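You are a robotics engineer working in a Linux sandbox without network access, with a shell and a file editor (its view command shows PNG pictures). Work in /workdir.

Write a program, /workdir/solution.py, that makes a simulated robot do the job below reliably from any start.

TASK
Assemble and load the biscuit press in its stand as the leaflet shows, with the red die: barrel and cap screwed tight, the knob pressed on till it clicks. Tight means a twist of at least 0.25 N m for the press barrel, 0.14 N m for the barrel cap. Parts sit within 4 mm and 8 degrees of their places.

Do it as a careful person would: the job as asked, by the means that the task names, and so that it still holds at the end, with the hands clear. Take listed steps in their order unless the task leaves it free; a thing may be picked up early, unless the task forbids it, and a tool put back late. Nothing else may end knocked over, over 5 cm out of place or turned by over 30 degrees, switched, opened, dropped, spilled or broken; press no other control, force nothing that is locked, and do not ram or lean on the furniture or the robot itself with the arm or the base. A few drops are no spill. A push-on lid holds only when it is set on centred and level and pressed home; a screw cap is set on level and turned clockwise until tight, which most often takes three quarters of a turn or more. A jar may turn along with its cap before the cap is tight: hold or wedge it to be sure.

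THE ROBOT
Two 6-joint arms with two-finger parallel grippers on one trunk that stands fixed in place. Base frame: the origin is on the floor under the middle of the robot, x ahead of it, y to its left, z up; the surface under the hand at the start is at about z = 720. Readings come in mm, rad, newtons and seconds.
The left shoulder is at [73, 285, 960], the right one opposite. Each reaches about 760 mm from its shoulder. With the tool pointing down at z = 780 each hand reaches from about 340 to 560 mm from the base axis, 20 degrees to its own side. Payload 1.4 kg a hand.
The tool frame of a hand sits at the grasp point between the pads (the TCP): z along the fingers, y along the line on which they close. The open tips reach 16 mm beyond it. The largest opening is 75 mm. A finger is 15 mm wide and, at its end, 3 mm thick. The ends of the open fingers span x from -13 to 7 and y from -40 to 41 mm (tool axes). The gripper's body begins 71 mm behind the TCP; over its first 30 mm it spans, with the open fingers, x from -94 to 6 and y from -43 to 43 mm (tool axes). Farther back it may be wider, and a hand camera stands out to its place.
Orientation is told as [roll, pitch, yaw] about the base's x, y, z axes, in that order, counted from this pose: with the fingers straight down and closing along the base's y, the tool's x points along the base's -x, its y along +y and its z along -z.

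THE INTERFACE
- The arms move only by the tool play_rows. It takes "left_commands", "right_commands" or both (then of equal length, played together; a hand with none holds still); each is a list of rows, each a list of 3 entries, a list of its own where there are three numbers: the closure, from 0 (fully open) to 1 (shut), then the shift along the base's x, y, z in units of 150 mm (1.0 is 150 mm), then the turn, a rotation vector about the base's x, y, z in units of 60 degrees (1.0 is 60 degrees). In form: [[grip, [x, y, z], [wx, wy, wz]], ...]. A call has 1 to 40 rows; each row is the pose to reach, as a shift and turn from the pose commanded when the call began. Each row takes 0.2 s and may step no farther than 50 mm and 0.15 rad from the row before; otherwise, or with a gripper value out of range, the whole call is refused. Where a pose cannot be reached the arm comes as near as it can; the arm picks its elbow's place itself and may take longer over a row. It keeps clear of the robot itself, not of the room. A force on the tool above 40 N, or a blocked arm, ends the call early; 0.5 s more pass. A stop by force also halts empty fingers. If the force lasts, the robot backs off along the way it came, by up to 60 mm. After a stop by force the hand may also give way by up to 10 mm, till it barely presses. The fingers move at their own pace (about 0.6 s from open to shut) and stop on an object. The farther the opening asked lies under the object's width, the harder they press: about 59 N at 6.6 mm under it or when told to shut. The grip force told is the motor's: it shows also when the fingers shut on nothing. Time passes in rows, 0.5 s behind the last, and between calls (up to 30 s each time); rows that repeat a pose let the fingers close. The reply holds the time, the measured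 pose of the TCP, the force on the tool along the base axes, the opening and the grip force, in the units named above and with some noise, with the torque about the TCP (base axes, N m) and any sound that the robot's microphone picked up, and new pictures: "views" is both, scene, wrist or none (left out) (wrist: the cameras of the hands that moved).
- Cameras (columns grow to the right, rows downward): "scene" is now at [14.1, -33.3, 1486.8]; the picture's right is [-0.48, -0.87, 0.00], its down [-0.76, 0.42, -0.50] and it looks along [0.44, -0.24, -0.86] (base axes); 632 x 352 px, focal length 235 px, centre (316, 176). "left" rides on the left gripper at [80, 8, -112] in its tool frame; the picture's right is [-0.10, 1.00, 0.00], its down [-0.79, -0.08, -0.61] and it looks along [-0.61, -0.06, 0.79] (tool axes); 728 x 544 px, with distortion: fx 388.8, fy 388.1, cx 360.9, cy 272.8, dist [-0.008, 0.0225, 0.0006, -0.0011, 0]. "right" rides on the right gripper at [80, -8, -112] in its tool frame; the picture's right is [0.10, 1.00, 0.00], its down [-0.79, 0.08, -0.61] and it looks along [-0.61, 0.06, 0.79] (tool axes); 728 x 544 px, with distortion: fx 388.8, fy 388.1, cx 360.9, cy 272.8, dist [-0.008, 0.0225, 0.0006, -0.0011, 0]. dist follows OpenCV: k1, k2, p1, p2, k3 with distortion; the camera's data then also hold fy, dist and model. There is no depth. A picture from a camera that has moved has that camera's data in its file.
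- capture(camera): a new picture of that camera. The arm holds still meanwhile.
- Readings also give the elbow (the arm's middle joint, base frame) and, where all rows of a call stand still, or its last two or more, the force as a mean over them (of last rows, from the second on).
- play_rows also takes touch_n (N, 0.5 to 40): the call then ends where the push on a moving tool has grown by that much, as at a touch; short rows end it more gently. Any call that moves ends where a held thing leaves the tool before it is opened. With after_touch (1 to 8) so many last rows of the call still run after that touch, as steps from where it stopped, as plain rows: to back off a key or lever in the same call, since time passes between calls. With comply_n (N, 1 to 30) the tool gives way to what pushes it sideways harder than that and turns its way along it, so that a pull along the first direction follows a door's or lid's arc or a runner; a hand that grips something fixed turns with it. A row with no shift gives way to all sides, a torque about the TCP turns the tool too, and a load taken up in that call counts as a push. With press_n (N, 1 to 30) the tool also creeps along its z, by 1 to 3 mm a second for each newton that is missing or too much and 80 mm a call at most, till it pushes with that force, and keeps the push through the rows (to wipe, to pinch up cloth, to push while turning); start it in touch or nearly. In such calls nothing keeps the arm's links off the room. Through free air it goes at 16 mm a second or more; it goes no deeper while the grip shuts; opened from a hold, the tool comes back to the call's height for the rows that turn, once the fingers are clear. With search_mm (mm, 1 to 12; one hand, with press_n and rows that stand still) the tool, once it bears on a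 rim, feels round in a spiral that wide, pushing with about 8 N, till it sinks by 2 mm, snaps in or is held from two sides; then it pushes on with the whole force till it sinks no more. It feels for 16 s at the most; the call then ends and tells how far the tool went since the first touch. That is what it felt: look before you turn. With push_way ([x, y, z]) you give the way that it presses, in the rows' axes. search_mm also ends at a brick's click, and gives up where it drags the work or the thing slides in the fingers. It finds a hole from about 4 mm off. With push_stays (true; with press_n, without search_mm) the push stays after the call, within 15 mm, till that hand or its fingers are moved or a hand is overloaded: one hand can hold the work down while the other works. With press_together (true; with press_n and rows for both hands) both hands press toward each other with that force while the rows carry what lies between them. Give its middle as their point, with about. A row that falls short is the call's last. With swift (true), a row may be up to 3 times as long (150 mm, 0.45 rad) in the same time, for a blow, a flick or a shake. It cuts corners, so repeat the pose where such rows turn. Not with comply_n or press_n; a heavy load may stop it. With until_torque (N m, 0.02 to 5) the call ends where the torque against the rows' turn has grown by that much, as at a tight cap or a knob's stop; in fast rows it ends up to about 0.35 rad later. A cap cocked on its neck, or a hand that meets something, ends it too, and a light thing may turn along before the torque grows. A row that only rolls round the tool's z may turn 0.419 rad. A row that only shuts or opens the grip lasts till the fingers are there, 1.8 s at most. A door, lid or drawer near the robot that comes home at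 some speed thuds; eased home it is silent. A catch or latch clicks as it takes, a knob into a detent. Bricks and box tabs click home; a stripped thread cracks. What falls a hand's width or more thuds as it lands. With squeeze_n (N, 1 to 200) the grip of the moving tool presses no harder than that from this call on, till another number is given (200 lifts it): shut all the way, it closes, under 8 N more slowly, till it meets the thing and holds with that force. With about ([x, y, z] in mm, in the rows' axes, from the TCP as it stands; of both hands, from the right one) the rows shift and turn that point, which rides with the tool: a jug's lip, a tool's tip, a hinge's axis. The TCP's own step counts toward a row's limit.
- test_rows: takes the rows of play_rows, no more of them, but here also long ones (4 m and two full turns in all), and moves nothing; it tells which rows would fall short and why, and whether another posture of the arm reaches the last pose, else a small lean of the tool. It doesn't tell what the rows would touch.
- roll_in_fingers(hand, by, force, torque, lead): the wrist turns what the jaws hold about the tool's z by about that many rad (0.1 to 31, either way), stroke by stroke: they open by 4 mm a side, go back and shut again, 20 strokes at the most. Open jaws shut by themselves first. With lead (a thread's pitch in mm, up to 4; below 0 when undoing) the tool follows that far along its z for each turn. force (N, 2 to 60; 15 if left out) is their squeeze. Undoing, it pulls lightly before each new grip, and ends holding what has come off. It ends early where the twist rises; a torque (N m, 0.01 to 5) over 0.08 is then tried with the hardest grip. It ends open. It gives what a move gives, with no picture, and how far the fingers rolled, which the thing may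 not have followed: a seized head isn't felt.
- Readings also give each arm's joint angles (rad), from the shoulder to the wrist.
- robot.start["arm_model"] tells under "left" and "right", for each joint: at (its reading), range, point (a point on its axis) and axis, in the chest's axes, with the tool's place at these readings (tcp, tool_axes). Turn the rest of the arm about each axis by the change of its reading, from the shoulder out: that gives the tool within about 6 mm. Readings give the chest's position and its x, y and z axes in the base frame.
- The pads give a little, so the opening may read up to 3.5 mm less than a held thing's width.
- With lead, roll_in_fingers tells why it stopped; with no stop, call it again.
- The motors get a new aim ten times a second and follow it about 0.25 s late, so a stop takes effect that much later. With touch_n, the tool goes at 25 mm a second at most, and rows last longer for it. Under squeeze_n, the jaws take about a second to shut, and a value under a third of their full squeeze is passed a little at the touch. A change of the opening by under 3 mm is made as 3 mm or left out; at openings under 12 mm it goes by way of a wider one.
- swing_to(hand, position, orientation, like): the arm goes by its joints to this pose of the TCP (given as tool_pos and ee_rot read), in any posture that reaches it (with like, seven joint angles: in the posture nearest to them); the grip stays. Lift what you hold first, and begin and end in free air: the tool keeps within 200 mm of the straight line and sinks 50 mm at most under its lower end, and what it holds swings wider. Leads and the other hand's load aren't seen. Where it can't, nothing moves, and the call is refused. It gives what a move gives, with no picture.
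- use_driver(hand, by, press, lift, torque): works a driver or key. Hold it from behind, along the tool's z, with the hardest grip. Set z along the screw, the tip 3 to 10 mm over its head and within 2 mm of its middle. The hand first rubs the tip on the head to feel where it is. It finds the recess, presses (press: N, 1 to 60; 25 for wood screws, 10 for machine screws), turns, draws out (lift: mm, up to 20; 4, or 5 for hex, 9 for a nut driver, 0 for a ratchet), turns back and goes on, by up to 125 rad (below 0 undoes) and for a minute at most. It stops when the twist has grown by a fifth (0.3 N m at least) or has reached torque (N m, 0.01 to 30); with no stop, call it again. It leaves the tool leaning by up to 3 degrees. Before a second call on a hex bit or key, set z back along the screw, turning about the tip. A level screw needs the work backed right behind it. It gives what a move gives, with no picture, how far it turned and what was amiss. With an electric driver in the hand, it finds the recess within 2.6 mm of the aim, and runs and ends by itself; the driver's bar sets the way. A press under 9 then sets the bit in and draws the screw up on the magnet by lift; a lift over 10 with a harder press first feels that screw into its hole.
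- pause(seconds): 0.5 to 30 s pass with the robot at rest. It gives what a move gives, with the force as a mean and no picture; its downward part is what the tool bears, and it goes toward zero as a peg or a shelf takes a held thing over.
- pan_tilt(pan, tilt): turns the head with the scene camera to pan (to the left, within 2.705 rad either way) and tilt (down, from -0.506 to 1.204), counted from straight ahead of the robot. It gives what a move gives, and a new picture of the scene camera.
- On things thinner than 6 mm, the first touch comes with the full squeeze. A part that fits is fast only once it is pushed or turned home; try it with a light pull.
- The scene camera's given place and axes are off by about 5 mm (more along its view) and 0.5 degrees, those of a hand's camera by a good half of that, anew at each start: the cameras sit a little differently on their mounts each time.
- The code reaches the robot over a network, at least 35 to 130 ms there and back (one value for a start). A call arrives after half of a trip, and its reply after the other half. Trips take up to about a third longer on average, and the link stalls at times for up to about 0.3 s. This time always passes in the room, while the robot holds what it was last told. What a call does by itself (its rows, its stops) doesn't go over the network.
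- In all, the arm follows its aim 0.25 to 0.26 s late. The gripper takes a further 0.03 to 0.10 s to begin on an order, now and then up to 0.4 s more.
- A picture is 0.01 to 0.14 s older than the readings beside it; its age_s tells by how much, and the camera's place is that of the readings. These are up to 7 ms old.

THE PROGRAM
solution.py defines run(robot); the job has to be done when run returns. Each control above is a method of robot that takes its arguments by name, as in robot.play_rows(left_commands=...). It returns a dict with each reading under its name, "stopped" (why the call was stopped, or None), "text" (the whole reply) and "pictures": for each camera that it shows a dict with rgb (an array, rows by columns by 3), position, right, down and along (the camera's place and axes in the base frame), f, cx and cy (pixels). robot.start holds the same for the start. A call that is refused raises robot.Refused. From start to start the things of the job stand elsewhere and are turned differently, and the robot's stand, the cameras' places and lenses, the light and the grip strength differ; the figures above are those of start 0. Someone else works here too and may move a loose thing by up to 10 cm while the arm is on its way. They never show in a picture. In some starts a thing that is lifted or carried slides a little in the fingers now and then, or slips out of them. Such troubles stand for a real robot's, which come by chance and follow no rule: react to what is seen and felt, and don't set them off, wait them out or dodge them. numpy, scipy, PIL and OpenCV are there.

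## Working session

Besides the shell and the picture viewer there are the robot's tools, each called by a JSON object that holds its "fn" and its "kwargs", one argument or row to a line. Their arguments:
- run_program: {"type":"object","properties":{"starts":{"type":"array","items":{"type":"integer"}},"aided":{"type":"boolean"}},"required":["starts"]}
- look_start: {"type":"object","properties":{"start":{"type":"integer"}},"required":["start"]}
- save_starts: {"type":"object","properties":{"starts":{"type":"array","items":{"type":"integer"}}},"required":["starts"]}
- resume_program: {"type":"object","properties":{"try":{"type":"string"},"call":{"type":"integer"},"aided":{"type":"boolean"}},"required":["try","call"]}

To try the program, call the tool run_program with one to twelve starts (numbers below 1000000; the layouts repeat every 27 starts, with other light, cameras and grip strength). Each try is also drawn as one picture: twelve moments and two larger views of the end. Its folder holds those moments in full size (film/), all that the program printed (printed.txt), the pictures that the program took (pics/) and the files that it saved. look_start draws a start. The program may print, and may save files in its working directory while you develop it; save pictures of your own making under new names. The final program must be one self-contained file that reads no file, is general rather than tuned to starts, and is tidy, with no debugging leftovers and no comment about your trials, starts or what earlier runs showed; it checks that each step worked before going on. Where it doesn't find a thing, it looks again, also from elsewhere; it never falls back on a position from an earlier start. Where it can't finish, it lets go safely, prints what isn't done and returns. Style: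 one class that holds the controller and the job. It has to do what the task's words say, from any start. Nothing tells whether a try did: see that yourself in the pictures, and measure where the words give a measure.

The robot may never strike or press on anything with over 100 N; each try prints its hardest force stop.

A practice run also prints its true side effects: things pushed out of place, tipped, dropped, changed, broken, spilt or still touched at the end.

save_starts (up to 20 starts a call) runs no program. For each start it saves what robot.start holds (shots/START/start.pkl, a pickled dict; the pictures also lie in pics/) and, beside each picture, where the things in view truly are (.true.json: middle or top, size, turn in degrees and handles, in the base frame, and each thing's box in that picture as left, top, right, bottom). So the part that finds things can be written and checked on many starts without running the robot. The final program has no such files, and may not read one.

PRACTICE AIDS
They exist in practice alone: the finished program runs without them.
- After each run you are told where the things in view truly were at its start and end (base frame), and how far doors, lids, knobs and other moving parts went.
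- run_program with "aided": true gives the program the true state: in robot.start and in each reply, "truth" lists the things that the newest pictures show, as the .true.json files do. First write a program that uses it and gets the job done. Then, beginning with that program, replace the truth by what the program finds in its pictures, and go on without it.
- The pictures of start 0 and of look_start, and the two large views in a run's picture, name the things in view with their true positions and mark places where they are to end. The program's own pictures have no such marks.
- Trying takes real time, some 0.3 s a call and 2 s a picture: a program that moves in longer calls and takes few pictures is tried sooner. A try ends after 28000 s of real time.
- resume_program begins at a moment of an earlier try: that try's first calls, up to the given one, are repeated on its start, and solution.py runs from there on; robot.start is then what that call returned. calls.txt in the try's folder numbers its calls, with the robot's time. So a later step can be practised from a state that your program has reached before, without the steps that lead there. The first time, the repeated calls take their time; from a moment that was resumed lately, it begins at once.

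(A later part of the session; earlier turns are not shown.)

View /tmp/sa.png

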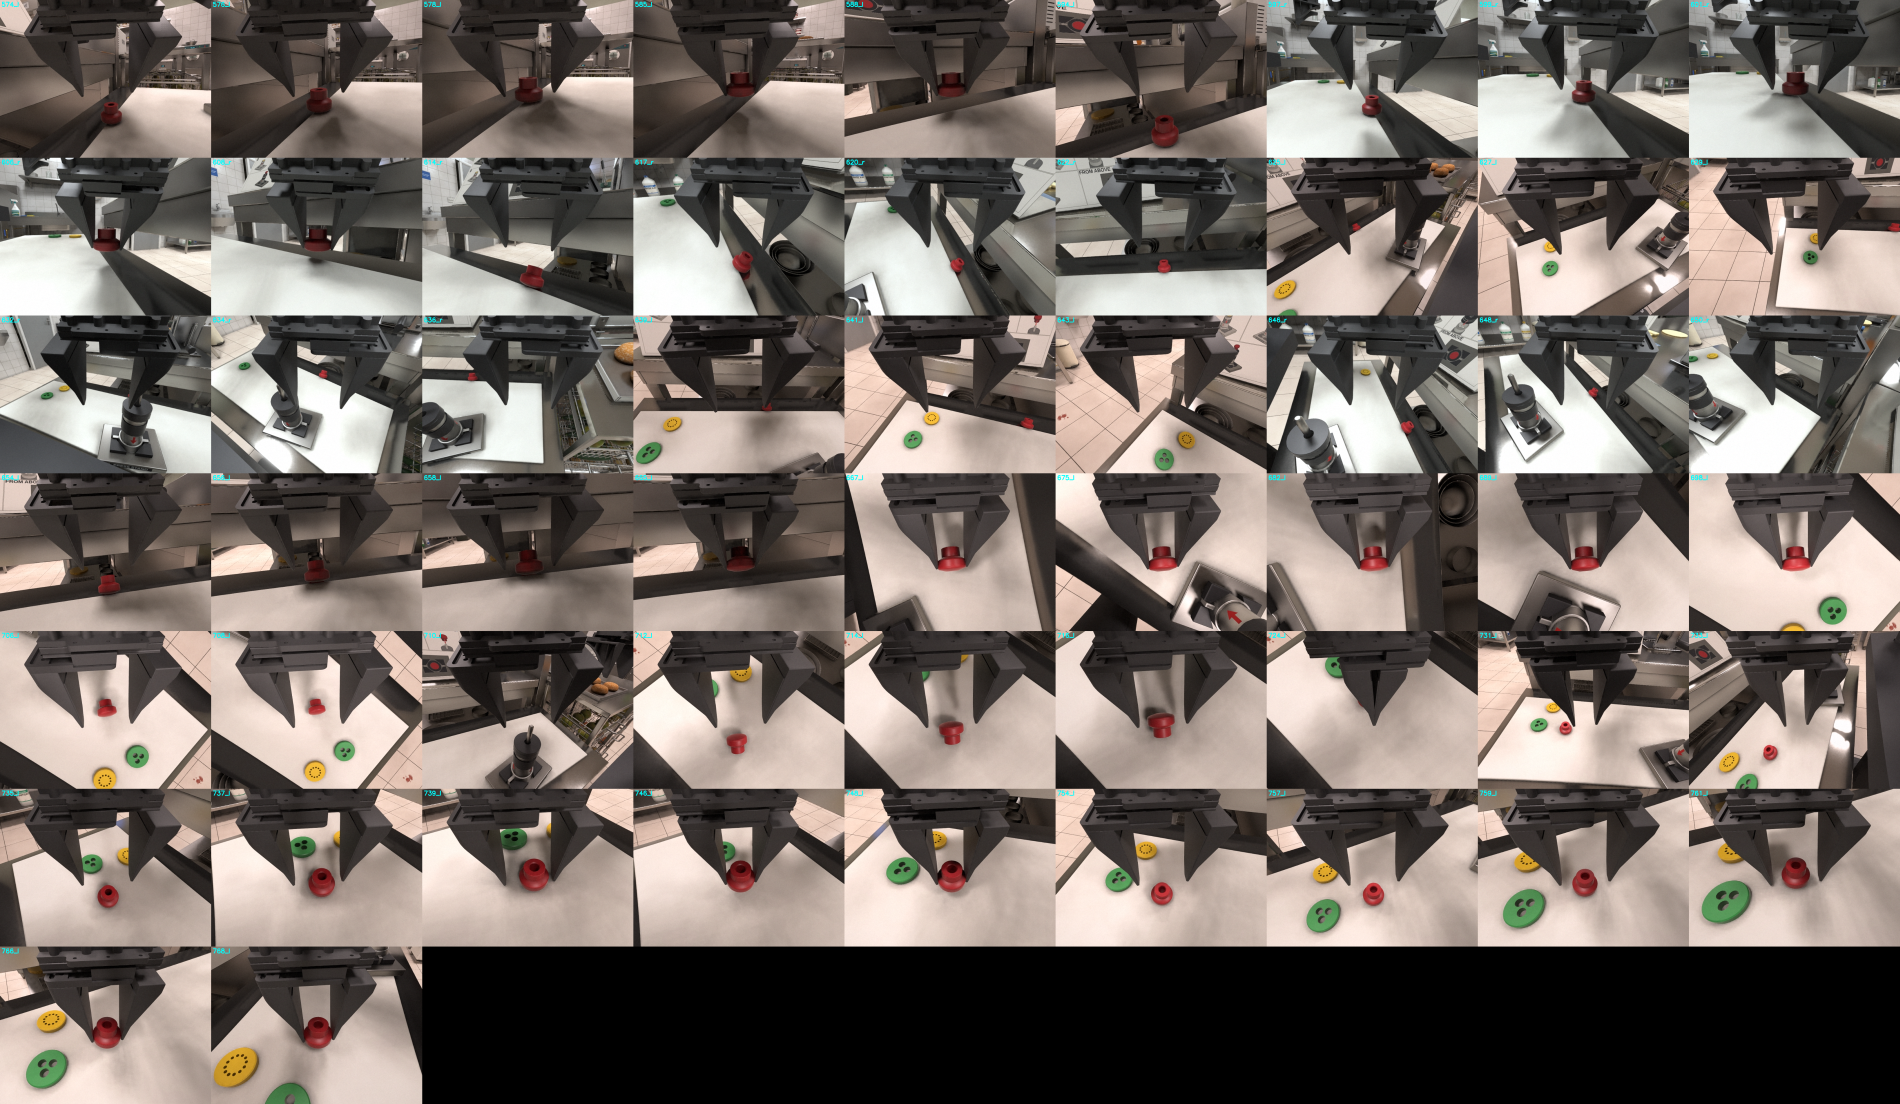

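View /tmp/sb.png

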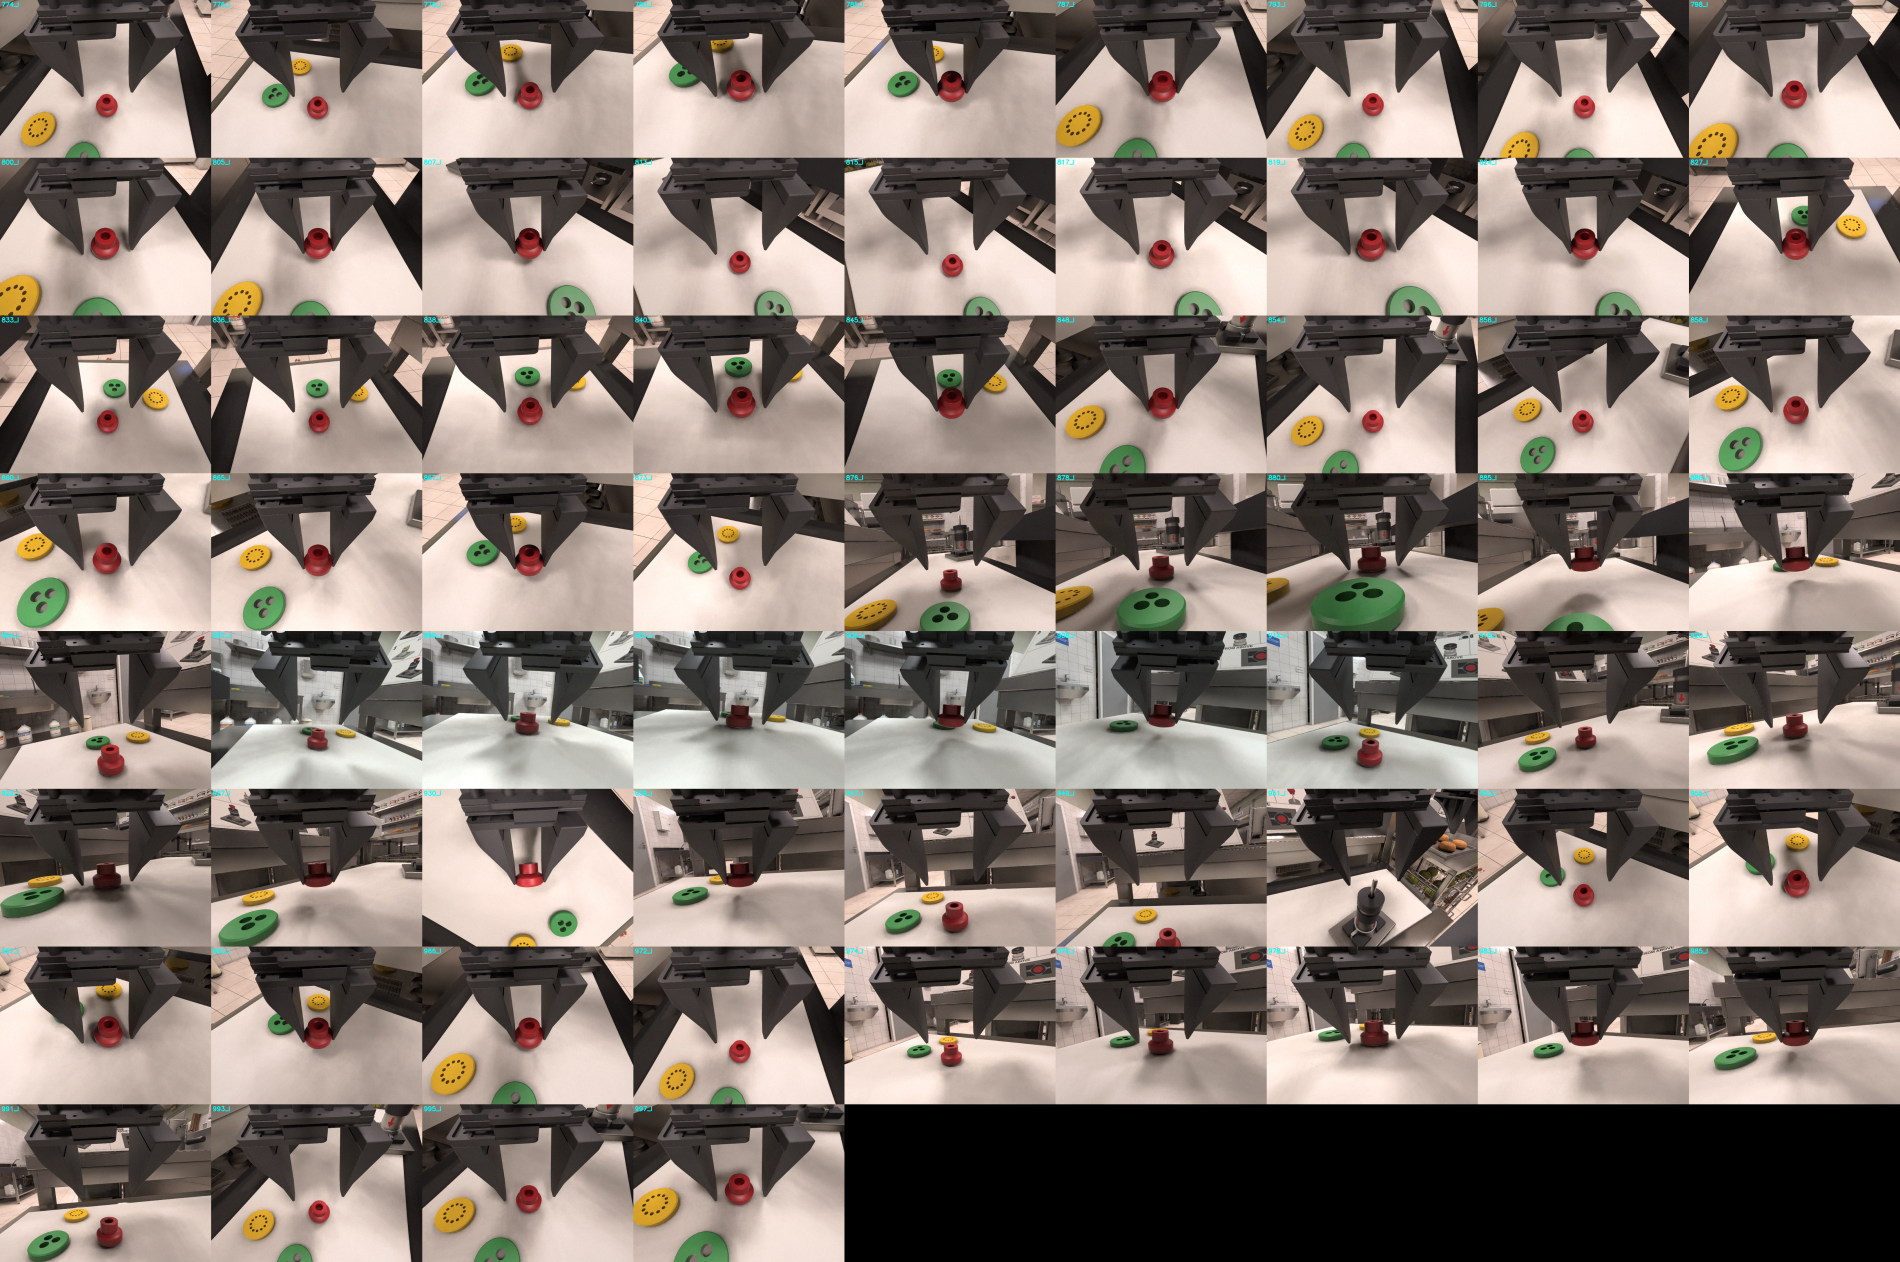

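```bash
cd /workdir; cat dev/src/2_models.py; sed -n 1,236p dev/src/1_geometry.py
```

```text
# ---------------------------------------------------------------- models

BOARD_TOP, TABLE_TOP = 730.0, 720.0
BOARD_HALF, STAND_HALF = np.array([(360.0, 140.0), (75.0, 55.0)])


def outline(corners, z):
    """The sides of a level polygon as line segments."""
    return [((*a, z), (*b, z)) for a, b in zip(corners, np.roll(corners, -1, 0))]


def rectangle(x0, x1, y0, y1):
    return [(x0, y0), (x1, y0), (x1, y1), (x0, y1)]


def prism(corners, z0, z1):
    return [(*corner, z) for corner in corners for z in (z0, z1)]


def rings(*circles, count=8):
    """Points on level circles (radius, z) round the z axis."""
    angles = np.arange(count) * 2 * np.pi / count
    return np.vstack([np.c_[r * np.cos(angles), r * np.sin(angles), np.full(count, z)] for r, z in circles])


def along(lines, step):
    """Points and tangents spaced along line segments."""
    points, tangents = [np.zeros((0, 3))], [np.zeros((0, 3))]
    for a, b in np.array(lines, float):
        count = max(1, int(norm(b - a) / step))
        points.append(a + np.outer((np.arange(count) + 0.5) / count, b - a))
        tangents.append(np.tile((b - a) / norm(b - a), (count, 1)))
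    return np.vstack(points), np.vstack(tangents)


def model(circles=(), lines=(), walls=(), tubes=(), hulls=(), tints=(), step=2.0, rests=(0,), side=90, lookalikes=()):
    """A thing in its own frame (z up from its foot).

    circles (r, z), lines (a, b) and the sides of walls (r, z0, z1) show as edges in a picture;
    tubes (inner r, outer r, z0, z1) and convex hulls are its solid; tints pair a colour with
    points that show it. Its axis may lean by any of its rests (degrees, the usual one first), and
    leans by side when it lies. Moved by one of its lookalikes, it shows nearly the same edges.
    """
    points, tangents = along(lines, step)
    for r, z in circles:
        circle = rings((r, z), count=int(2 * np.pi * r / step))
        points, tangents = np.vstack([points, circle]), np.vstack([tangents, np.cross(Z, circle) / r])
    skin = [rings((r, z0), (r, (z0 + z1) / 2), (r, z1), count=12) for _, r, z0, z1 in tubes]
    skin = np.vstack(skin + [np.array(hull, float) for hull in hulls] or [points])
    planes = [np.unique(ConvexHull(hull).equations.round(5), axis=0) for hull in hulls]
    centre = (skin.min(0) + skin.max(0)) / 2
    return Record(points=points, tangents=tangents, walls=walls, tubes=tubes, planes=planes, tints=tints,
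                  skin=skin, centre=centre, size=norm(skin - centre, axis=1).max(), rests=rests, side=side,
                  lookalikes=np.reshape(lookalikes, (-1, 4, 4)))


def board_model():
    top = rectangle(-359.6, 359.6, -139.6, 139.6)
    inner, outer = (along(outline(rectangle(-360 - d, 360 + d, -140 - d, 140 + d), 0), 50)[0] for d in (-14, 12))
    return model(lines=outline(top, -0.9), hulls=[prism(top, -10, -0.9)], step=6,
                 tints=[("pale", inner), ("dim", outer)])


def stand_model():
    base = rectangle(-74.15, 74.15, -54.4, 54.4)
    block = np.array([(47.8, 4.9), (47.8, 33.7), (10, 33.7), (34.6, 4.9)])
    blocks = [block * signs for signs in product((1, -1), repeat=2)]
    lines = outline(base, 0.5) + outline(base, 15.5)
    lines += [side for corners in blocks for z in (16.55, 28) for side in outline(corners, z)]
    return model(lines=lines, hulls=[prism(base, 0, 15.5)] + [prism(b, 16.55, 28) for b in blocks], step=3,
                 tints=[("dim", np.array(list(product((-65, -30, 30, 65), (-45, -18, 18, 45), (15,)))))])


def ring_model():
    wings = [rectangle(side * 28.5, side * 43.6, -3.7, 3.7) for side in (1, -1)]
    lines = [side for wing in wings for z in (0.3, 15.8) for side in outline(wing, z)[:3]]
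    lines += [((*corner, 0.3), (*corner, 15.8)) for wing in wings for corner in wing[1:3]]
    return model(circles=[(28.62, 24.3), (26.33, 24.3), (28.7, 0.3), (18, 5), (25.4, 5)], lines=2 * lines,
                 walls=[(29, 1, 23)], tubes=[(26.3, 28.6, 0.3, 24.3), (18, 28, 0.3, 5)],
                 hulls=[prism(wing, 0.3, 15.8) for wing in wings],
                 tints=[("steel", rings((27, 12), (20, 3)))], rests=(0, 90, 180),
                 lookalikes=spin(Z, np.arange(15, 180, 15) * DEG))


def die_model(colour):
    return model(circles=[(23.93, 7.9), (23.68, 0.75)], walls=[(24, 2, 6)], tubes=[(0, 23.7, 0, 7.9)],
                 tints=[(colour, rings((20, 6), (4, 8)))])


MODELS = {
    "board": board_model(),
    "stand": stand_model(),
    "green die": die_model("green"),
    "yellow die": die_model("yellow"),
    "die": die_model("red"),
    "knob": model(circles=[(17.5, 25.8), (17.7, 16.2), (11.7, 12), (11.5, 0.3)], walls=[(17.8, 17, 24), (11.7, 1, 12)],
                  tubes=[(0, 17.5, 16.2, 25.8), (0, 14, 14, 16.2), (0, 11.5, 0, 14), (0, 10, 25.8, 28.5)],
                  tints=[("red", rings((14, 21), (7, 8)))], rests=(0, 70, 90, 180), side=70),
    "dough": model(circles=[(18.6, 69.6), (19.4, 1.2)], walls=[(20, 3, 67)],
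                   tubes=[(0, 18.6, 0, 69.6), (0, 19.9, 4, 66)],
                   tints=[("yellow", rings((14, 8), (14, 35), (12, 67), count=6))], rests=(0, 90)),
    "cap": model(circles=[(28.9, 18.7), (28.7, 0.2), (6.9, 19)], walls=[(28.9, 2, 17)],
                 tubes=[(0, 28.7, 0.2, 18.7)], tints=[("dark", rings((24, 5), (20, 15)))], rests=(0, 90, 180)),
    "barrel": model(circles=[(24.47, 0), (24.47, 99.7), (21.5, 0), (21.5, 99.7), (26.8, 44.9), (26.8, 74.9)],
                    walls=[(24.6, 3, 43), (24.6, 77, 97), (27, 47, 73)],
                    tubes=[(21.5, 24.47, 0, 99.7), (21.5, 26.8, 44.9, 74.9)],
                    tints=[("dark", rings((27, 53), (27, 61), (27, 69), count=18)[np.arange(54) % 18 < 2])],
                    rests=(90, 0, 180), lookalikes=pose(np.outer((100, 120), Z), np.pi * X)),
    "ring": ring_model(),
    "plunger": model(circles=[(20.26, 12.1), (20.5, 0.3), (3, 66.3)], walls=[(20.7, 1, 11), (4.9, 14, 62)],
                     tubes=[(0, 20.26, 0.3, 12.1), (0, 4.9, 12.1, 63), (0, 3, 63, 66.3)],
                     tints=[("steel", rings((16, 8), (1, 45)))], rests=(0, 106), side=106),
}

# The counters behind and to the right of the work table, and what stands on them, in the board's frame.
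SURROUNDINGS = model(hulls=[prism(rectangle(-900, 900, 235, 900), -300, 145),
                            prism(rectangle(-900, 900, 285, 900), 0, 420),
                            prism(rectangle(397, 900, -120, 900), 100, 145),
                            prism(rectangle(410, 900, -120, 900), -300, 145),
                            prism(rectangle(460, 900, -120, 900), 0, 220)])

# The robot's own table and, round the z axis, the foot of an arm.
TRUNK = model(hulls=[prism(rectangle(-200, 165, -445, 445), 760, 866)])
ARM_FOOT = model(tubes=[(0, 62, -100, 52)], circles=[(62, 0)])


def squeezed(shape, axis, width):
    """A soft, round shape that is pressed to this width along an axis of its frame."""
    factor = width / (2 * shape.walls[0][0])
    press = np.eye(3) - (1 - factor) * np.outer(axis, axis)
    return Record(**{**vars(shape), "points": shape.points @ press, "tangents": shape.tangents @ press,
                     "walls": np.array(shape.walls) * (factor, 1, 1),
                     "tubes": np.array(shape.tubes) * (1, factor, 1, 1)})


def finger_model(width):
    """The fingers' edges as their own camera sees them."""
    chains = np.array([[(5.9, 2.6, 16.3), (6.1, 7.4, -11.5), (6.35, 23.2, -50)],
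                       [(5, 0, 15.9), (-8.2, 0, 14.8), (-44, 1.6, -28.4)]]) + (0, width / 2, 0)
    return model(lines=[chain[i:i + 2] * (1, side, 1) for chain in chains for i in (0, 1) for side in (1, -1)])


@cache
def hand_model(width):
    """The solid of a gripper with its wrist and its camera, in the tool frame."""
    wrist, camera = product((-86, -2), (-42, 42), (-208, -101)), product((-2, 101), (-22, 22), (-135, -101))
    return model(hulls=finger_hulls(width) + [list(wrist), list(camera)])


def distance(shape, points):
    """Lower bound of the distance from points (in the shape's frame) to its solid; negative inside."""
    out = np.full(points.shape[:-1], np.inf)
    radius, z = np.hypot(points[..., 0], points[..., 1]), points[..., 2]
    for _, outer, z0, z1 in shape.tubes:
        out = np.minimum(out, np.maximum(radius - outer, np.maximum(z0 - z, z - z1)))
    for planes in shape.planes:
        out = np.minimum(out, (points @ planes[:, :3].T + planes[:, 3]).max(-1))
    return out


def eased(gap, bonus):
    """A gap that counts as wider by up to the bonus, as long as it is a gap."""
    return gap + np.clip(1.5 * gap, 0, bonus)


def hidden(shape, points, eye, skin=0.25):
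    """Which of the points the shape hides from the eye; all in the shape's frame."""
    rays, out = eye - points, np.zeros(len(points), bool)
    a = (rays[:, :2] ** 2).sum(1) + 1e-12
    b, c = (points[:, :2] * rays[:, :2]).sum(1), (points[:, :2] ** 2).sum(1)
    with np.errstate(all="ignore"):
        for inner, outer, z0, z1 in shape.tubes:
            ends = (np.array([[z0 + skin], [z1 - skin]]) - points[:, 2]) / rays[:, 2]
            first, last = np.maximum(ends.min(0), 0), np.minimum(ends.max(0), 1)
            t = np.array([first, last, np.clip(-b / a, first, last)])
            radius = np.sqrt(a * t * t + 2 * b * t + c)
            out |= (first < last) & (radius[2] < outer - skin) & (radius.max(0) > inner + skin * (inner > 0))
        for planes in shape.planes:
            rate = rays @ planes[:, :3].T
            t = -(points @ planes[:, :3].T + planes[:, 3] + skin) / rate
            out |= np.where(rate < 0, t, 0).max(1).clip(0) < np.where(rate >= 0, t, 1).min(1).clip(None, 1)
    return out

"""Assemble and load the biscuit press: ring, red die, barrel, dough, plunger, cap, knob.

Every picture is matched against edge models of the parts. One Kalman filter holds the poses
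of the parts together with the errors of both arms and of the cameras, so the robot calibrates
itself while it works. Grasps and paths are planned against the filter's world. Lengths are in
mm, angles in rad; a pose is a 4 x 4 matrix, and most helpers also take stacks of poses.
"""
from contextlib import suppress
from functools import cache
from itertools import product
from types import SimpleNamespace as Record

import cv2
import numpy as np
from numpy.linalg import inv, norm, solve
from scipy.spatial import ConvexHull
from scipy.spatial.transform import Rotation

cv2.setNumThreads(1)

DEG = np.pi / 180
X, Y, Z = np.eye(3)
CHANCE = np.random.default_rng(0)


# ---------------------------------------------------------------- poses

def pose(shift=(0, 0, 0), turn=(0, 0, 0)):
    """The pose with this shift and rotation vector."""
    shift, turn = np.broadcast_arrays(np.asarray(shift, float), np.asarray(turn, float))
    out = np.zeros(shift.shape[:-1] + (4, 4))
    matrices = Rotation.from_rotvec(turn.reshape(-1, 3).copy()).as_matrix()
    out[..., :3, :3] = matrices.reshape(shift.shape + (3,))
    out[..., :3, 3] = shift
    out[..., 3, 3] = 1
    return out


def spin(axis, angle):
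    return pose(turn=np.multiply.outer(angle, axis))


def slide(axis, length):
    return pose(np.multiply.outer(length, axis))


def nudge(step):
    """The pose of a six-vector: shift, then rotation vector."""
    return pose(step[..., :3], step[..., 3:])


def twist(frame):
    """The six-vector of a pose; undoes nudge."""
    return np.concatenate([frame[..., :3, 3], Rotation.from_matrix(frame[..., :3, :3]).as_rotvec()], -1)


def carry(frame, points):
    """Points of a frame, expressed in its parent."""
    return points @ frame[..., :3, :3].swapaxes(-1, -2) + frame[..., None, :3, 3]


def adjoint(frame):
    """Matrix that expresses a small motion of a frame in its parent's coordinates."""
    out = np.zeros((6, 6))
    out[:3, :3] = out[3:, 3:] = frame[:3, :3]
    out[:3, 3:] = np.cross(frame[:3, 3], frame[:3, :3].T).T
    return out


def spread(shift, turn):
    """Covariance of a pose from standard deviations in mm and degrees."""
    return np.diag(np.r_[np.ones(3) * shift, np.ones(3) * turn * DEG] ** 2)


def lean(frame):
    """Angle between a frame's z axis and the vertical."""
    return np.arccos(np.clip(frame[..., 2, 2], -1, 1))


def level(frame, height):
    """The upright pose at this height that is nearest to a pose."""
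    return pose((*frame[:2, 3], height), Z * np.arctan2(frame[1, 0], frame[0, 0]))


def pose_gap(first, second):
    """How far poses differ in mm, with a degree counting for about as much as a mm."""
    return norm((first - second)[..., :3, :] * (42, 42, 42, 1), axis=(-2, -1))


def bearing(frame):
    """How far a frame is turned clockwise about the z axis, from -1 rad on."""
    return (np.arctan2(frame[0, 1], frame[0, 0]) + 1) % (2 * np.pi) - 1


def in_steps(start, tools):
    """The poses of a path, with more put in wherever a step would be too long for one row."""
    path = [start]
    for tool in tools:
        move = twist(inv(path[-1]) @ tool)
        count = int(max(norm(move[:3]) / 46, norm(move[3:]) / 0.145)) + 1
        path.extend(path[-1] @ nudge(np.outer(np.arange(1, count + 1) / count, move)))
    return np.array(path[1:])


# ---------------------------------------------------------------- arms

SIDE = {"left": 1, "right": -1}
FINGERS_DOWN = spin(Y, np.pi)
JOINT_OFFSETS = [(0, 0, 0), (20, 0, 0), (0, 0, 264), (245, 0, 60), (0, 0, -74), (0, 0, 0)]
JOINT_AXES = np.array([Z, Y, Y, Y, X, Z])
JOINT_ZEROS = np.array([0, 0, -np.pi / 2, -np.pi / 2, 0, 0])
JOINT_MIN = np.array([-2.0, -1.535, 0.35, -1.535, -1.535, -2.059])
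JOINT_MAX = np.array([2.0, 2.059, 3.054, 1.535, 1.535, 2.059])
JOINT_FLEX = np.array([0, 0.04, 0.02, 0.45, 1.0, 0]) * DEG     # per N m of load
JOINT_GIVE = 1 / np.array([80, 80, 80, 10, 10, 10])             # of the motors, per N m
JOINT_FRICTION = np.array([0.17, 0.42, 0.28, 0.33, 0.22, 0.19]) * DEG     # how far a joint trails its aim
SHOULDER_PLAY = 0.12 * DEG
TOOL = pose((-44, 0, -166.3)) @ FINGERS_DOWN
LINK_MASSES = [(1, (0, 0, 132), 1.5), (2, (122, 0, 30), 1.0), (3, (0, 0, -37), 0.8),
               (5, (0, 0, -41), 0.7), (5, (-124, 0, -55), 0.1)]    # joint, centre, kg


def shoulder(hand):
    return np.array([60, 300.0 * SIDE[hand], 960])


def joint_frames(hand, joints, errors=None):
    """Poses of the six joints after their turns; errors are extra poses ahead of each joint."""
    frame, frames = pose(shoulder(hand)), []
    for j in range(6):
        frame = frame @ pose(JOINT_OFFSETS[j])
        if errors is not None:
            frame = frame @ errors[j]
        frame = frame @ spin(JOINT_AXES[j], joints[..., j] + JOINT_ZEROS[j])
        frames.append(frame)
    return frames


def forward(hand, joints):
    """Tool pose of the ideal arm, as the robot reads and is commanded."""
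    return joint_frames(hand, joints)[-1] @ TOOL


def backward(hand, tool):
    """Joint angles of the ideal arm for a tool pose; out of reach, the elbow leaves its range."""
    flange = tool @ inv(TOOL)
    wrist = flange[..., :3, 3] - shoulder(hand)
    swing = np.arctan2(wrist[..., 1], wrist[..., 0])
    rest = spin(Z, -swing) @ flange
    pitch = np.arctan2(rest[..., 0, 2], rest[..., 2, 2])
    out = np.hypot(wrist[..., 0], wrist[..., 1]) - 20 + 74 * np.sin(pitch)
    up = wrist[..., 2] + 74 * np.cos(pitch)
    upper, fore = 264, np.hypot(245, 60)
    bend = np.arccos(np.clip((out**2 + up**2 - upper**2 - fore**2) / (2 * upper * fore), -1, 1))
    lift = np.arctan2(out, up) - np.arctan2(fore * np.sin(bend), upper + fore * np.cos(bend))
    elbow = bend + np.arctan2(60, 245)
    return np.stack([swing, lift, elbow, pitch + np.pi - lift - elbow,
                     np.arcsin(np.clip(-rest[..., 1, 2], -1, 1)),
                     np.arctan2(rest[..., 1, 0], rest[..., 1, 1])], -1)


def joint_room(joints):
    """Angle left to the nearest joint limit."""
    return np.minimum(joints - JOINT_MIN, JOINT_MAX - joints).min(-1)


def stretch(joints):
    """From 0 to 1 as the elbow straightens; near full reach the readings are far less true."""
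    return np.clip((0.95 - joints[..., 2]) / 0.6, 0, 1)


def jacobian(hand, joints, point):
    """Per joint: how its turn moves a point of the tool (m) and turns the tool."""
    frames = np.array(joint_frames(hand, joints))
    axes = (frames[:, :3, :3] @ JOINT_AXES[:, :, None])[:, :, 0]
    return np.c_[np.cross(axes, point - frames[:, :3, 3]) / 1000, axes]


def sag(hand, joints):
    """How far the arm's own weight bends each joint beyond its reading."""
    frames, torque = joint_frames(hand, joints), np.zeros(np.shape(joints))
    for link, centre, mass in LINK_MASSES:
        centre = frames[link][..., :3, :] @ (*centre, 1)
        for j in range(1, link + 1):
            arm, axis = centre - frames[j][..., :3, 3], frames[j][..., :3, :3] @ JOINT_AXES[j]
            torque[..., j] += 9.81e-3 * mass * (arm[..., 0] * axis[..., 1] - arm[..., 1] * axis[..., 0])
    return torque * JOINT_FLEX


def finger_hulls(width):
    """Corner points of the convex pieces of the gripper, in the tool frame."""
    tip = [(5.5, 0, 16), (5.9, 2.6, 16.3), (-8.2, 0, 15), (-8.2, 2.6, 15)]
    middle = [(6, 0, -11.5), (6.1, 7.4, -11.5), (-31, 0, -11.5), (-31, 4, -11.5)]
    root = [(6.4, 0, -50), (6.4, 23.2, -50), (-64, 0, -50), (-64, 20, -50)]
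    plate = list(product((-94, 9), (-3, 25), (-72, -60)))
    pieces = [(np.array(piece, float) + (0, width / 2, 0)) * (1, side, 1)
              for piece in (tip + middle, middle + root, root + plate) for side in (1, -1)]
    return pieces + [np.array(list(product((-94, 9), (-44, 44), (-101, -60))), float)]


def hand_balls(width):
    """Balls (x, y, z, radius) that fill the gripper, its camera and the wrist."""
    finger = [(3.7, 1.5, 14.5, 1.7), (-1.5, 1.5, 14.2, 1.7), (-6.6, 1.5, 13.5, 1.7)]
    for z, thick, back in ((8, 4, -14), (0, 5.4, -21), (-11, 7.4, -31), (-23, 12, -41),
                           (-36, 17, -52), (-52, 23, -68)):
        finger += [(x, thick / 2, z, thick / 2) for x in np.linspace(6 - thick / 2, back + thick / 2, 4)]
    finger += [(x, y, -68, 7) for x in np.linspace(-88, 3, 6) for y in (2, 18)]
    finger = np.array(finger) + (0, width / 2, 0, 0)
    body = [(x, y, -80, 16) for x in np.linspace(-80, -8, 4) for y in (-29, 0, 29)]
    body += [(-44, 0, -120, 42), (-44, 0, -166, 42), (20, 0, -119, 15), (50, 0, -119, 15)]
    body += [(85, y, -118.5, 17) for y in (-8, 8)]
    return np.vstack([finger, finger * (1, -1, 1, 1), body])


def upper_arm(frames):
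    """Centres of balls along the upper arm."""
    root, elbow = frames[1][..., None, :3, 3], frames[2][..., None, :3, 3]
    return root + np.linspace(0, 1, 8)[:, None] * (elbow - root)


def forearm(frames):
    """Centres of balls along the forearm, and in the motor that stands out from the wrist."""
    elbow, wrist = frames[2][..., None, :3, 3], frames[3][..., None, :3, 3]
    motor = carry(frames[3], np.array([[68.0, 0, -74]]))
    return np.concatenate([wrist + np.linspace(0, 1, 5)[:, None] * (elbow - wrist), motor], -2)


def other_hand(hand):
    return "left" if hand == "right" else "right"


def between(route, *counts):
    """Postures along the legs of a route, so many on each leg."""
    counts = np.broadcast_to(counts, len(route) - 1)
    return np.vstack([np.linspace(a, b, n, endpoint=False) for a, b, n in zip(route, route[1:], counts)] + [route[-1]])
```

```bash
cd /workdir; cat dev/harness.py; cat dev/x_die.py; cat dev/t_plan.py; cat dev/fake.py; cat dev/py.sh; cat dev/ed.py
```

```text
# ======================= dev harness =======================
import pickle, time, copy, traceback, os
np.set_printoptions(precision=2, suppress=True, linewidth=220)
LOGF = open('out.txt', 'w', buffering=1)
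def log(*a): print(*a, file=LOGF)
def slim(r): return {**r, "pictures": {c: {a: x for a, x in p.items() if a != "rgb"} for c, p in (r.get("pictures") or {}).items()}}
class Tap:
    def __init__(s, r): s.r = r; s.start = r.start; s.Refused = r.Refused; s.calls = [('start', {}, r.start)]; s.n = 0
    def __getattr__(s, name):
        def f(**k):
            t = time.time(); r = getattr(s.r, name)(**k); s.n += 1; s.calls.append((name, k, slim(r)))
            o = {a: b for a, b in k.items() if not a.endswith('_commands') and a != 'views'}
            h = next((a[:-9] for a in k if a.endswith('_commands')), None)
            if h and name != 'test_rows' and (set(o) - {'touch_n'} or r.get('stopped')):
                extra = [l for l in r['text'].split('\n') if not l.startswith(('t:', 'left_', 'right_', 'chest', 'head pan', 'left joints', 'right joints', 'truth', 'views', 'picture'))]
                log('   #%d' % s.n, h, len(k[h + '_commands']), o, 'F', r[h + '_wrist_force'], 'M', r[h + '_moment'], 'w', r[h + '_gripper_width'], r[h + '_finger_force'], '|', ' '.join(extra)[:400])
            else:
                for l in r.get('text', '').split('\n'):
                    if 'sound' in l or 'heard' in l: log('   #%d' % s.n, l[:200])
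            return r
        return f
def state(b): return copy.deepcopy({k: v for k, v in b.__dict__.items() if k not in ('robot', 'reply')})
SNAPS = []
def brief(a):
    if isinstance(a, np.ndarray): return '%s<%.0f' % (a[:3, 3].round(1), lean(a) / DEG) if a.shape == (4, 4) else str(a.round(1)) if a.size < 7 else 'arr'
    if isinstance(a, (list, tuple)): return '(' + ','.join(brief(x) for x in a[:4]) + ')' if not (a and isinstance(a[0], Record)) else '%d views' % len(a)
    if isinstance(a, Record): return 'R{' + ' '.join('%s=%s' % (k, brief(v)) for k, v in a.__dict__.items() if k in ('hand', 'cost', 'tilt', 'spots', 'support')) + '}'
    return '%.2f' % a if isinstance(a, float) else str(a)
def trace(name, result=False):
    f = getattr(BiscuitPress, name, None)
    if f is None: return
    def g(b, *a, **k):
        if not result: log('#%d t%.0f %s' % (b.robot.n, b.reply['t'], name), *map(brief, a)); SNAPS.append((name, b.robot.n, a, state(b))) if name in CHECKPOINTS else None
        t = time.time(); r = f(b, *a, **k)
        if result: log('#%d t%.0f %s' % (b.robot.n, b.reply['t'], name), *map(brief, a), '->', brief(r), '%.1fs' % (time.time() - t))
        return r
    setattr(BiscuitPress, name, g)
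CHECKPOINTS = ('advance', 'survey', 'secure')
_study = BiscuitPress.study
def study(b, hand, picture, fingers=False):
    pre = state(b); SNAPS.append(('study', b.robot.n, (hand, fingers), pre))
    v = _study(b, hand, picture, fingers); SNAPS.append(('studied', b.robot.n, (hand, v.eye), state(b)))
    log('   #%d look %s' % (b.robot.n, hand), ' '.join('%s%s:%.2f/%.0f' % ('' if x.good else '!', k.replace(' die', ''), x.support, x.surprise) for k, x in v.seen.items()))
    return v
BiscuitPress.study = study
for n_ in 'survey secure advance push_stand pick insert screw set_down recover locate withdraw check_seat shift_plunger'.split(): trace(n_)
for n_ in 'find plan enter tighten wind brace click_on plough plan_shift'.split(): trace(n_, True)
def miss(b, name):
    e = (b.world(name) @ pose(MODELS[name].centre) - b.seat(name, MODELS[name].centre[2]))[:3, 3]
    return 'xy %s h %.1f lean %.1f' % (e[:2].round(1), b.height(name), lean(b.world(name)) / DEG)
_in_place = BiscuitPress.in_place
def in_place(b, name):
    r = _in_place(b, name)
    if b.parents[name] == 'stand': log('   in_place', name, r, miss(b, name), tru(b.reply, *b.watch))
    return r
BiscuitPress.in_place = in_place
TN = {'stand': 'press stand', 'ring': 'winged nose ring', 'die': 'flower die', 'barrel': 'press barrel', 'dough': 'dough log', 'plunger': 'plunger', 'cap': 'barrel cap', 'knob': 'plunger knob'}
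def tru(r, *names):
    T = {x['name']: x for x in r.get('truth', [])}
    return ' '.join('%s[%.0f %.0f %.0f y%.0f t%.0f]' % (n[:2], *T[TN[n]]['centre'], T[TN[n]]['yaw'], T[TN[n]]['tilt']) for n in names if TN[n] in T)
BiscuitPress.watch = ('stand',)
_advance = BiscuitPress.advance
def advance(b, name):
    BiscuitPress.watch = ('stand', name) + ('plunger',) * (name == 'knob'); return _advance(b, name)
BiscuitPress.advance = advance
_bear = BiscuitPress.bear
def bear(b, hand, goal=None, force=0.0, torque=0.0):
    w0 = b.world(hand); ok = _bear(b, hand, goal, force, torque); r = b.reply; w = b.world(hand); goal = w0 if goal is None else goal
    log('      #%d bear %.1f %.2f' % (b.robot.n, force, torque), 'F', r[hand + '_wrist_force'], 'M', r[hand + '_moment'], 'off', (w - goal)[:3, 3].round(1), (twist(w @ inv(goal))[3:] / DEG).round(1), 'z %.1f' % w[2, 3], 'dyaw %.2f' % (twist(w @ inv(w0))[5] / DEG), r.get('heard') or '', tru(r, *b.watch), '' if ok else 'REFUSED')
    return ok
BiscuitPress.bear = bear
_send = BiscuitPress.send
def send(b, hand, tools, **k):
    try: return _send(b, hand, tools, **k)
    except InterruptedError as e:
        log('   #%d STOP' % b.robot.n, e, '|', ' < '.join(f.name for f in traceback.extract_stack()[-2::-1] if f.name not in ('g', 'f', '<module>'))[:120]); raise
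BiscuitPress.send = send
def finish(b):
    try:
        for n in b.things(): log('end', n, b.parents[n], brief(b.world(n) @ pose(MODELS[n].centre)), brief(b.frames[n]))
    except Exception: pass
    calls = [(n, k, {**r, 'pictures': {c: {a: x for a, x in p.items() if a != 'rgb'} for c, p in (r.get('pictures') or {}).items()}}) for n, k, r in b.robot.calls]
    pickle.dump((calls, SNAPS), open('log.pkl', 'wb'))
def job(b, until=None):
    names = list(JOB)
    if not hasattr(b, 'first'): b.persist(b.survey)
    for name in names[names.index(getattr(b, 'first', 'ring')):names.index(until) if until else None]: b.persist(b.advance, name)
def body(b):
    if hasattr(b, 'first'): job(b); b.home is None or b.persist(b.put_stand_back); b.persist(b.withdraw)
    else: b.run()
def run(robot):
    tap = Tap(robot)
    if 'RESUME' in globals():
        import base64, zlib
        tap.start, tap.n, a, st = pickle.loads(zlib.decompress(base64.b64decode(RESUME)))
        b = BiscuitPress(tap); b.__dict__.update(st); b.reply = robot.start; b.first = a[0]
        tap.calls = [('start', {}, tap.start)] + [('skip', {}, {})] * (tap.n - 1) + [('resume', {}, {**robot.start, 'pictures': {}})]
    else:
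        for h in SIDE: tap.start.setdefault('pictures', {}).setdefault(h, dict(position=[0, 0, 0], right=[1, 0, 0], down=[0, 1, 0], along=[0, 0, 1]))
        b = BiscuitPress(tap)
    try: body(b)
    except Exception: log(traceback.format_exc()); print(traceback.format_exc()[-600:])
    finally: finish(b)
_rub = BiscuitPress.rub
def rub(b, hand, name, goal, height):
    h0, n0 = b.height(name), b.robot.n; _rub(b, hand, name, goal, height)
    if b.robot.n > n0: log('   #%d rub %s x%d %.1f -> %.1f (%.1f)' % (b.robot.n, name, b.robot.n - n0, h0, b.height(name), height), tru(b.reply, *b.watch))
BiscuitPress.rub = rub
_plough = BiscuitPress.plough
def plough(b, hand, tool, way, length):
    _s = b.send
    def s(h, tools, **k):
        r = _s(h, tools, **k); g = carry(b.world(h), TIP[None])[0] - carry(tool, TIP[None])[0]
        log('      #%d plough %.1f side %.1f up %.1f' % (b.robot.n, g @ way, g @ np.cross(Z, way), g[2]), 'F', r[h + '_wrist_force'], 'lead', (b.command[h] - b.reading(h))[:3, 3].round(), tru(r, 'stand', 'cap'))
        return r
    b.send = s
    try: return _plough(b, hand, tool, way, length)
    finally: del b.send
BiscuitPress.plough = plough

_take = BiscuitPress.take
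def take(b, hand, name, frame):
    w = b.reply[hand + '_gripper_width']; _take(b, hand, name, frame)
    if name == 'die': log('TAKE w', w, b.reply[hand + '_gripper_width'], 'rel %.1f' % b.release_height('die'), 'tilt %.0f' % (lean(b.world(hand) @ FINGERS_DOWN) / DEG), tru(b.reply, 'die'))
BiscuitPress.take = take
_release = BiscuitPress.release
def release(b, hand, name):
    if name == 'die': log('RELEASE w', b.reply[hand + '_gripper_width'], 'rel %.1f h %.1f' % (b.release_height('die'), b.height('die')), b.off_centre('die'), tru(b.reply, 'ring', 'die'))
    _release(b, hand, name)
BiscuitPress.release = release
def body(b):
    job(b, 'barrel'); print('done')
from rl import *
def world(s):
    st=pickle.load(open(f'/workdir/shots/{s}/start.pkl','rb'));b=BiscuitPress(Record(start=st));T=truth(s)
    B=T['white prep board'];Bp=pose([*B['centre'][:2],730],Z*B['yaw']*DEG);b.believe('board',Bp,spread(1,1))
    for n in list(MODELS)[1:]:
        if TN[n] not in T: continue
        t=T[TN[n]];c=carry(inv(Bp),np.array([t['centre']]))[0];R=spin(Z,(t['yaw']-B['yaw'])*DEG)
        if t['tilt']>60: R=R@spin(Y,-t['tilt']*DEG)
        elif t['tilt']:
            o=np.array([np.sign(c[0]),0,0]) if abs(c[0])>355 and abs(c[1])<138 else np.array([0,np.sign(c[1]),0]);R=spin(np.cross(Z,o),t['tilt']*DEG)@R
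        f=pose(c)@R@pose(-MODELS[n].centre)
        if not t['tilt']: f[2,3]=0
        b.believe(n,f,spread(1,1),'board')
    for h in SIDE: b.joints[h]=backward(h,pose((275,370*SIDE[h],1005),Z*0.3*SIDE[h])@FINGERS_DOWN)
    return b
if __name__=='__main__':
  for s in eval(sys.argv[1]):
    b=world(s);out=[];t=time.time()
    n='barrel';o='sec:'
    for k in range(3):
        f=b.frames[n]
        if (abs((carry(f,MODELS[n].centre[None])+np.outer((-ROLL,ROLL),np.cross(f[:3,2],Z)))[:,:2])<BOARD_HALF).all(): break
        p=b.plan(n);b.frames[n]=inv(b.world('board'))@p.spots[0];o+=' %s/%.1f>%s%.0f'%(p.hand[0],p.cost,'M' if len(p.spots)>1 else 'U' if p.spots[0][2,2]>.9 else 'L',norm((b.world(n)-b.world('stand'))[:2,3]))
    if k: out.append(o)
    for n in JOB:
        o=n[:2]+':'
        if n=='knob':
            try: h,g,br=b.plan_shift('plunger');o+=' {%s%.0f/%.1f+%.1f}'%(h[0],np.arctan2(-g[2,0],-g[2,2])/DEG,b.top_costs(h,'plunger',br).min()-br.cost,br.cost)
            except RuntimeError: o+=' {NONE}'
            b.frames['plunger']=slide(Z,16.5)@b.frames['plunger']
        for k in range(4):
            try: p=b.plan(n)
            except RuntimeError: o+=' NONE';break
            o+=' %s%.0f/%.1f'%(p.hand[0],(lambda g:np.arctan2(-g[2,0],-g[2,2])/DEG)(p.grasp),p.cost)
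            if b.slack: o+='s%d'%b.slack
            if not p.spots: break
            o+='>%s'%('M' if len(p.spots)>1 else 'U' if p.spots[0][2,2]>.9 else 'L');b.frames[n]=inv(b.world('board'))@p.spots[-1]
        b.slack=0;b.believe(n,inv(b.world('stand'))@b.seat(n,JOB[n].seat),spread(1,1),'stand')
        if n in TIGHT: h,st=b.plan_stroke(n);o+=' [%s%.0f:%d]'%(h[0],lean(st[0]@FINGERS_DOWN)/DEG,5*len(st)-5)
        out.append(o);b.believe(n,inv(b.world('stand'))@b.seat(n,JOB[n].seat),spread(1,1),'stand')
    print(s,'%.0fs'%(time.time()-t),' | '.join(out),flush=True)
import sys,pickle,json,runpy,os
sys.path.insert(0,'/workdir/dev')
from kin import *
from truths import truth
class Fake:
    class Refused(Exception):pass
    def __init__(s,n):
        s.start=pickle.load(open(f'/workdir/shots/{n}/start.pkl','rb'));s.start['truth']=list(truth(n).values());s.st=dict(s.start);s.st['pictures']={}
    def play_rows(s,**k):
        for h in SIDE:
            rows=k.get(h+'_commands')
            if rows:
                assert len(rows)<=40
                g,d,w=rows[-1];p=np.array(s.st[h+'_tool_pos'])+np.array(d)*150;R=rv(np.array(w)*np.pi/3)@rpy(s.st[h+'_ee_rot'])
                a=ik(h,p,R)
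                if a is None or (a<LO).any() or (a>HI).any(): print('!!!!UNREACH',h,p,a)
                s.st=dict(s.st);s.st[h+'_tool_pos']=p;s.st[h+'_ee_rot']=torpy(R)
        return s.st
    def __getattr__(s,n): return lambda **k:s.st
os.chdir('/tmp');runpy.run_path('/workdir/solution.py')['run'](Fake(int(sys.argv[1])))
#!/bin/bash
# run python from stdin with dev/ importable
cd /workdir/dev; export OMP_NUM_THREADS=1 OPENBLAS_NUM_THREADS=1; rm -f /tmp/s.png /tmp/s2.png; python - "$@"
"ed(file, old, new) and defn(file, source of a def replacing the one of the same name)"
import re,glob
def path(n): return glob.glob('/workdir/dev/src/%s*.py'%n)[0]
def ed(n,old,new,count=1):
    p=path(n);s=open(p).read();assert s.count(old)>=1,('missing',old);assert count!=1 or s.count(old)==1,('many',old);open(p,'w').write(s.replace(old,new))
def span(s,name,ind):
    m=re.search(r'^%sdef %s\('%(ind,name),s,re.M)
    if not m: return None
    e=re.search(r'\n\n+(?= {0,%d}\S)|\n*\Z'%len(ind),s[m.start():]);return m.start(),m.start()+e.start()
def defn(src,after=None):
    src=src.strip('\n');ind,name=re.match(r'( *)def (\w+)',src).groups()
    for p in sorted(glob.glob('/workdir/dev/src/*.py')):
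        s=open(p).read();sp=span(s,name,ind)
        if sp: open(p,'w').write(s[:sp[0]]+src+s[sp[1]:]);return
    for p in sorted(glob.glob('/workdir/dev/src/*.py')):
        s=open(p).read();sp=after and span(s,after,ind)
        if sp: open(p,'w').write(s[:sp[1]]+('\n\n' if ind else '\n\n\n')+src+s[sp[1]:]);return
    raise KeyError(name)
def rm(name,ind='    '):
    for p in sorted(glob.glob('/workdir/dev/src/*.py')):
        s=open(p).read();sp=span(s,name,ind)
        if sp: open(p,'w').write(s[:sp[0]].rstrip('\n')+s[sp[1]:]);return
    raise KeyError(name)
```

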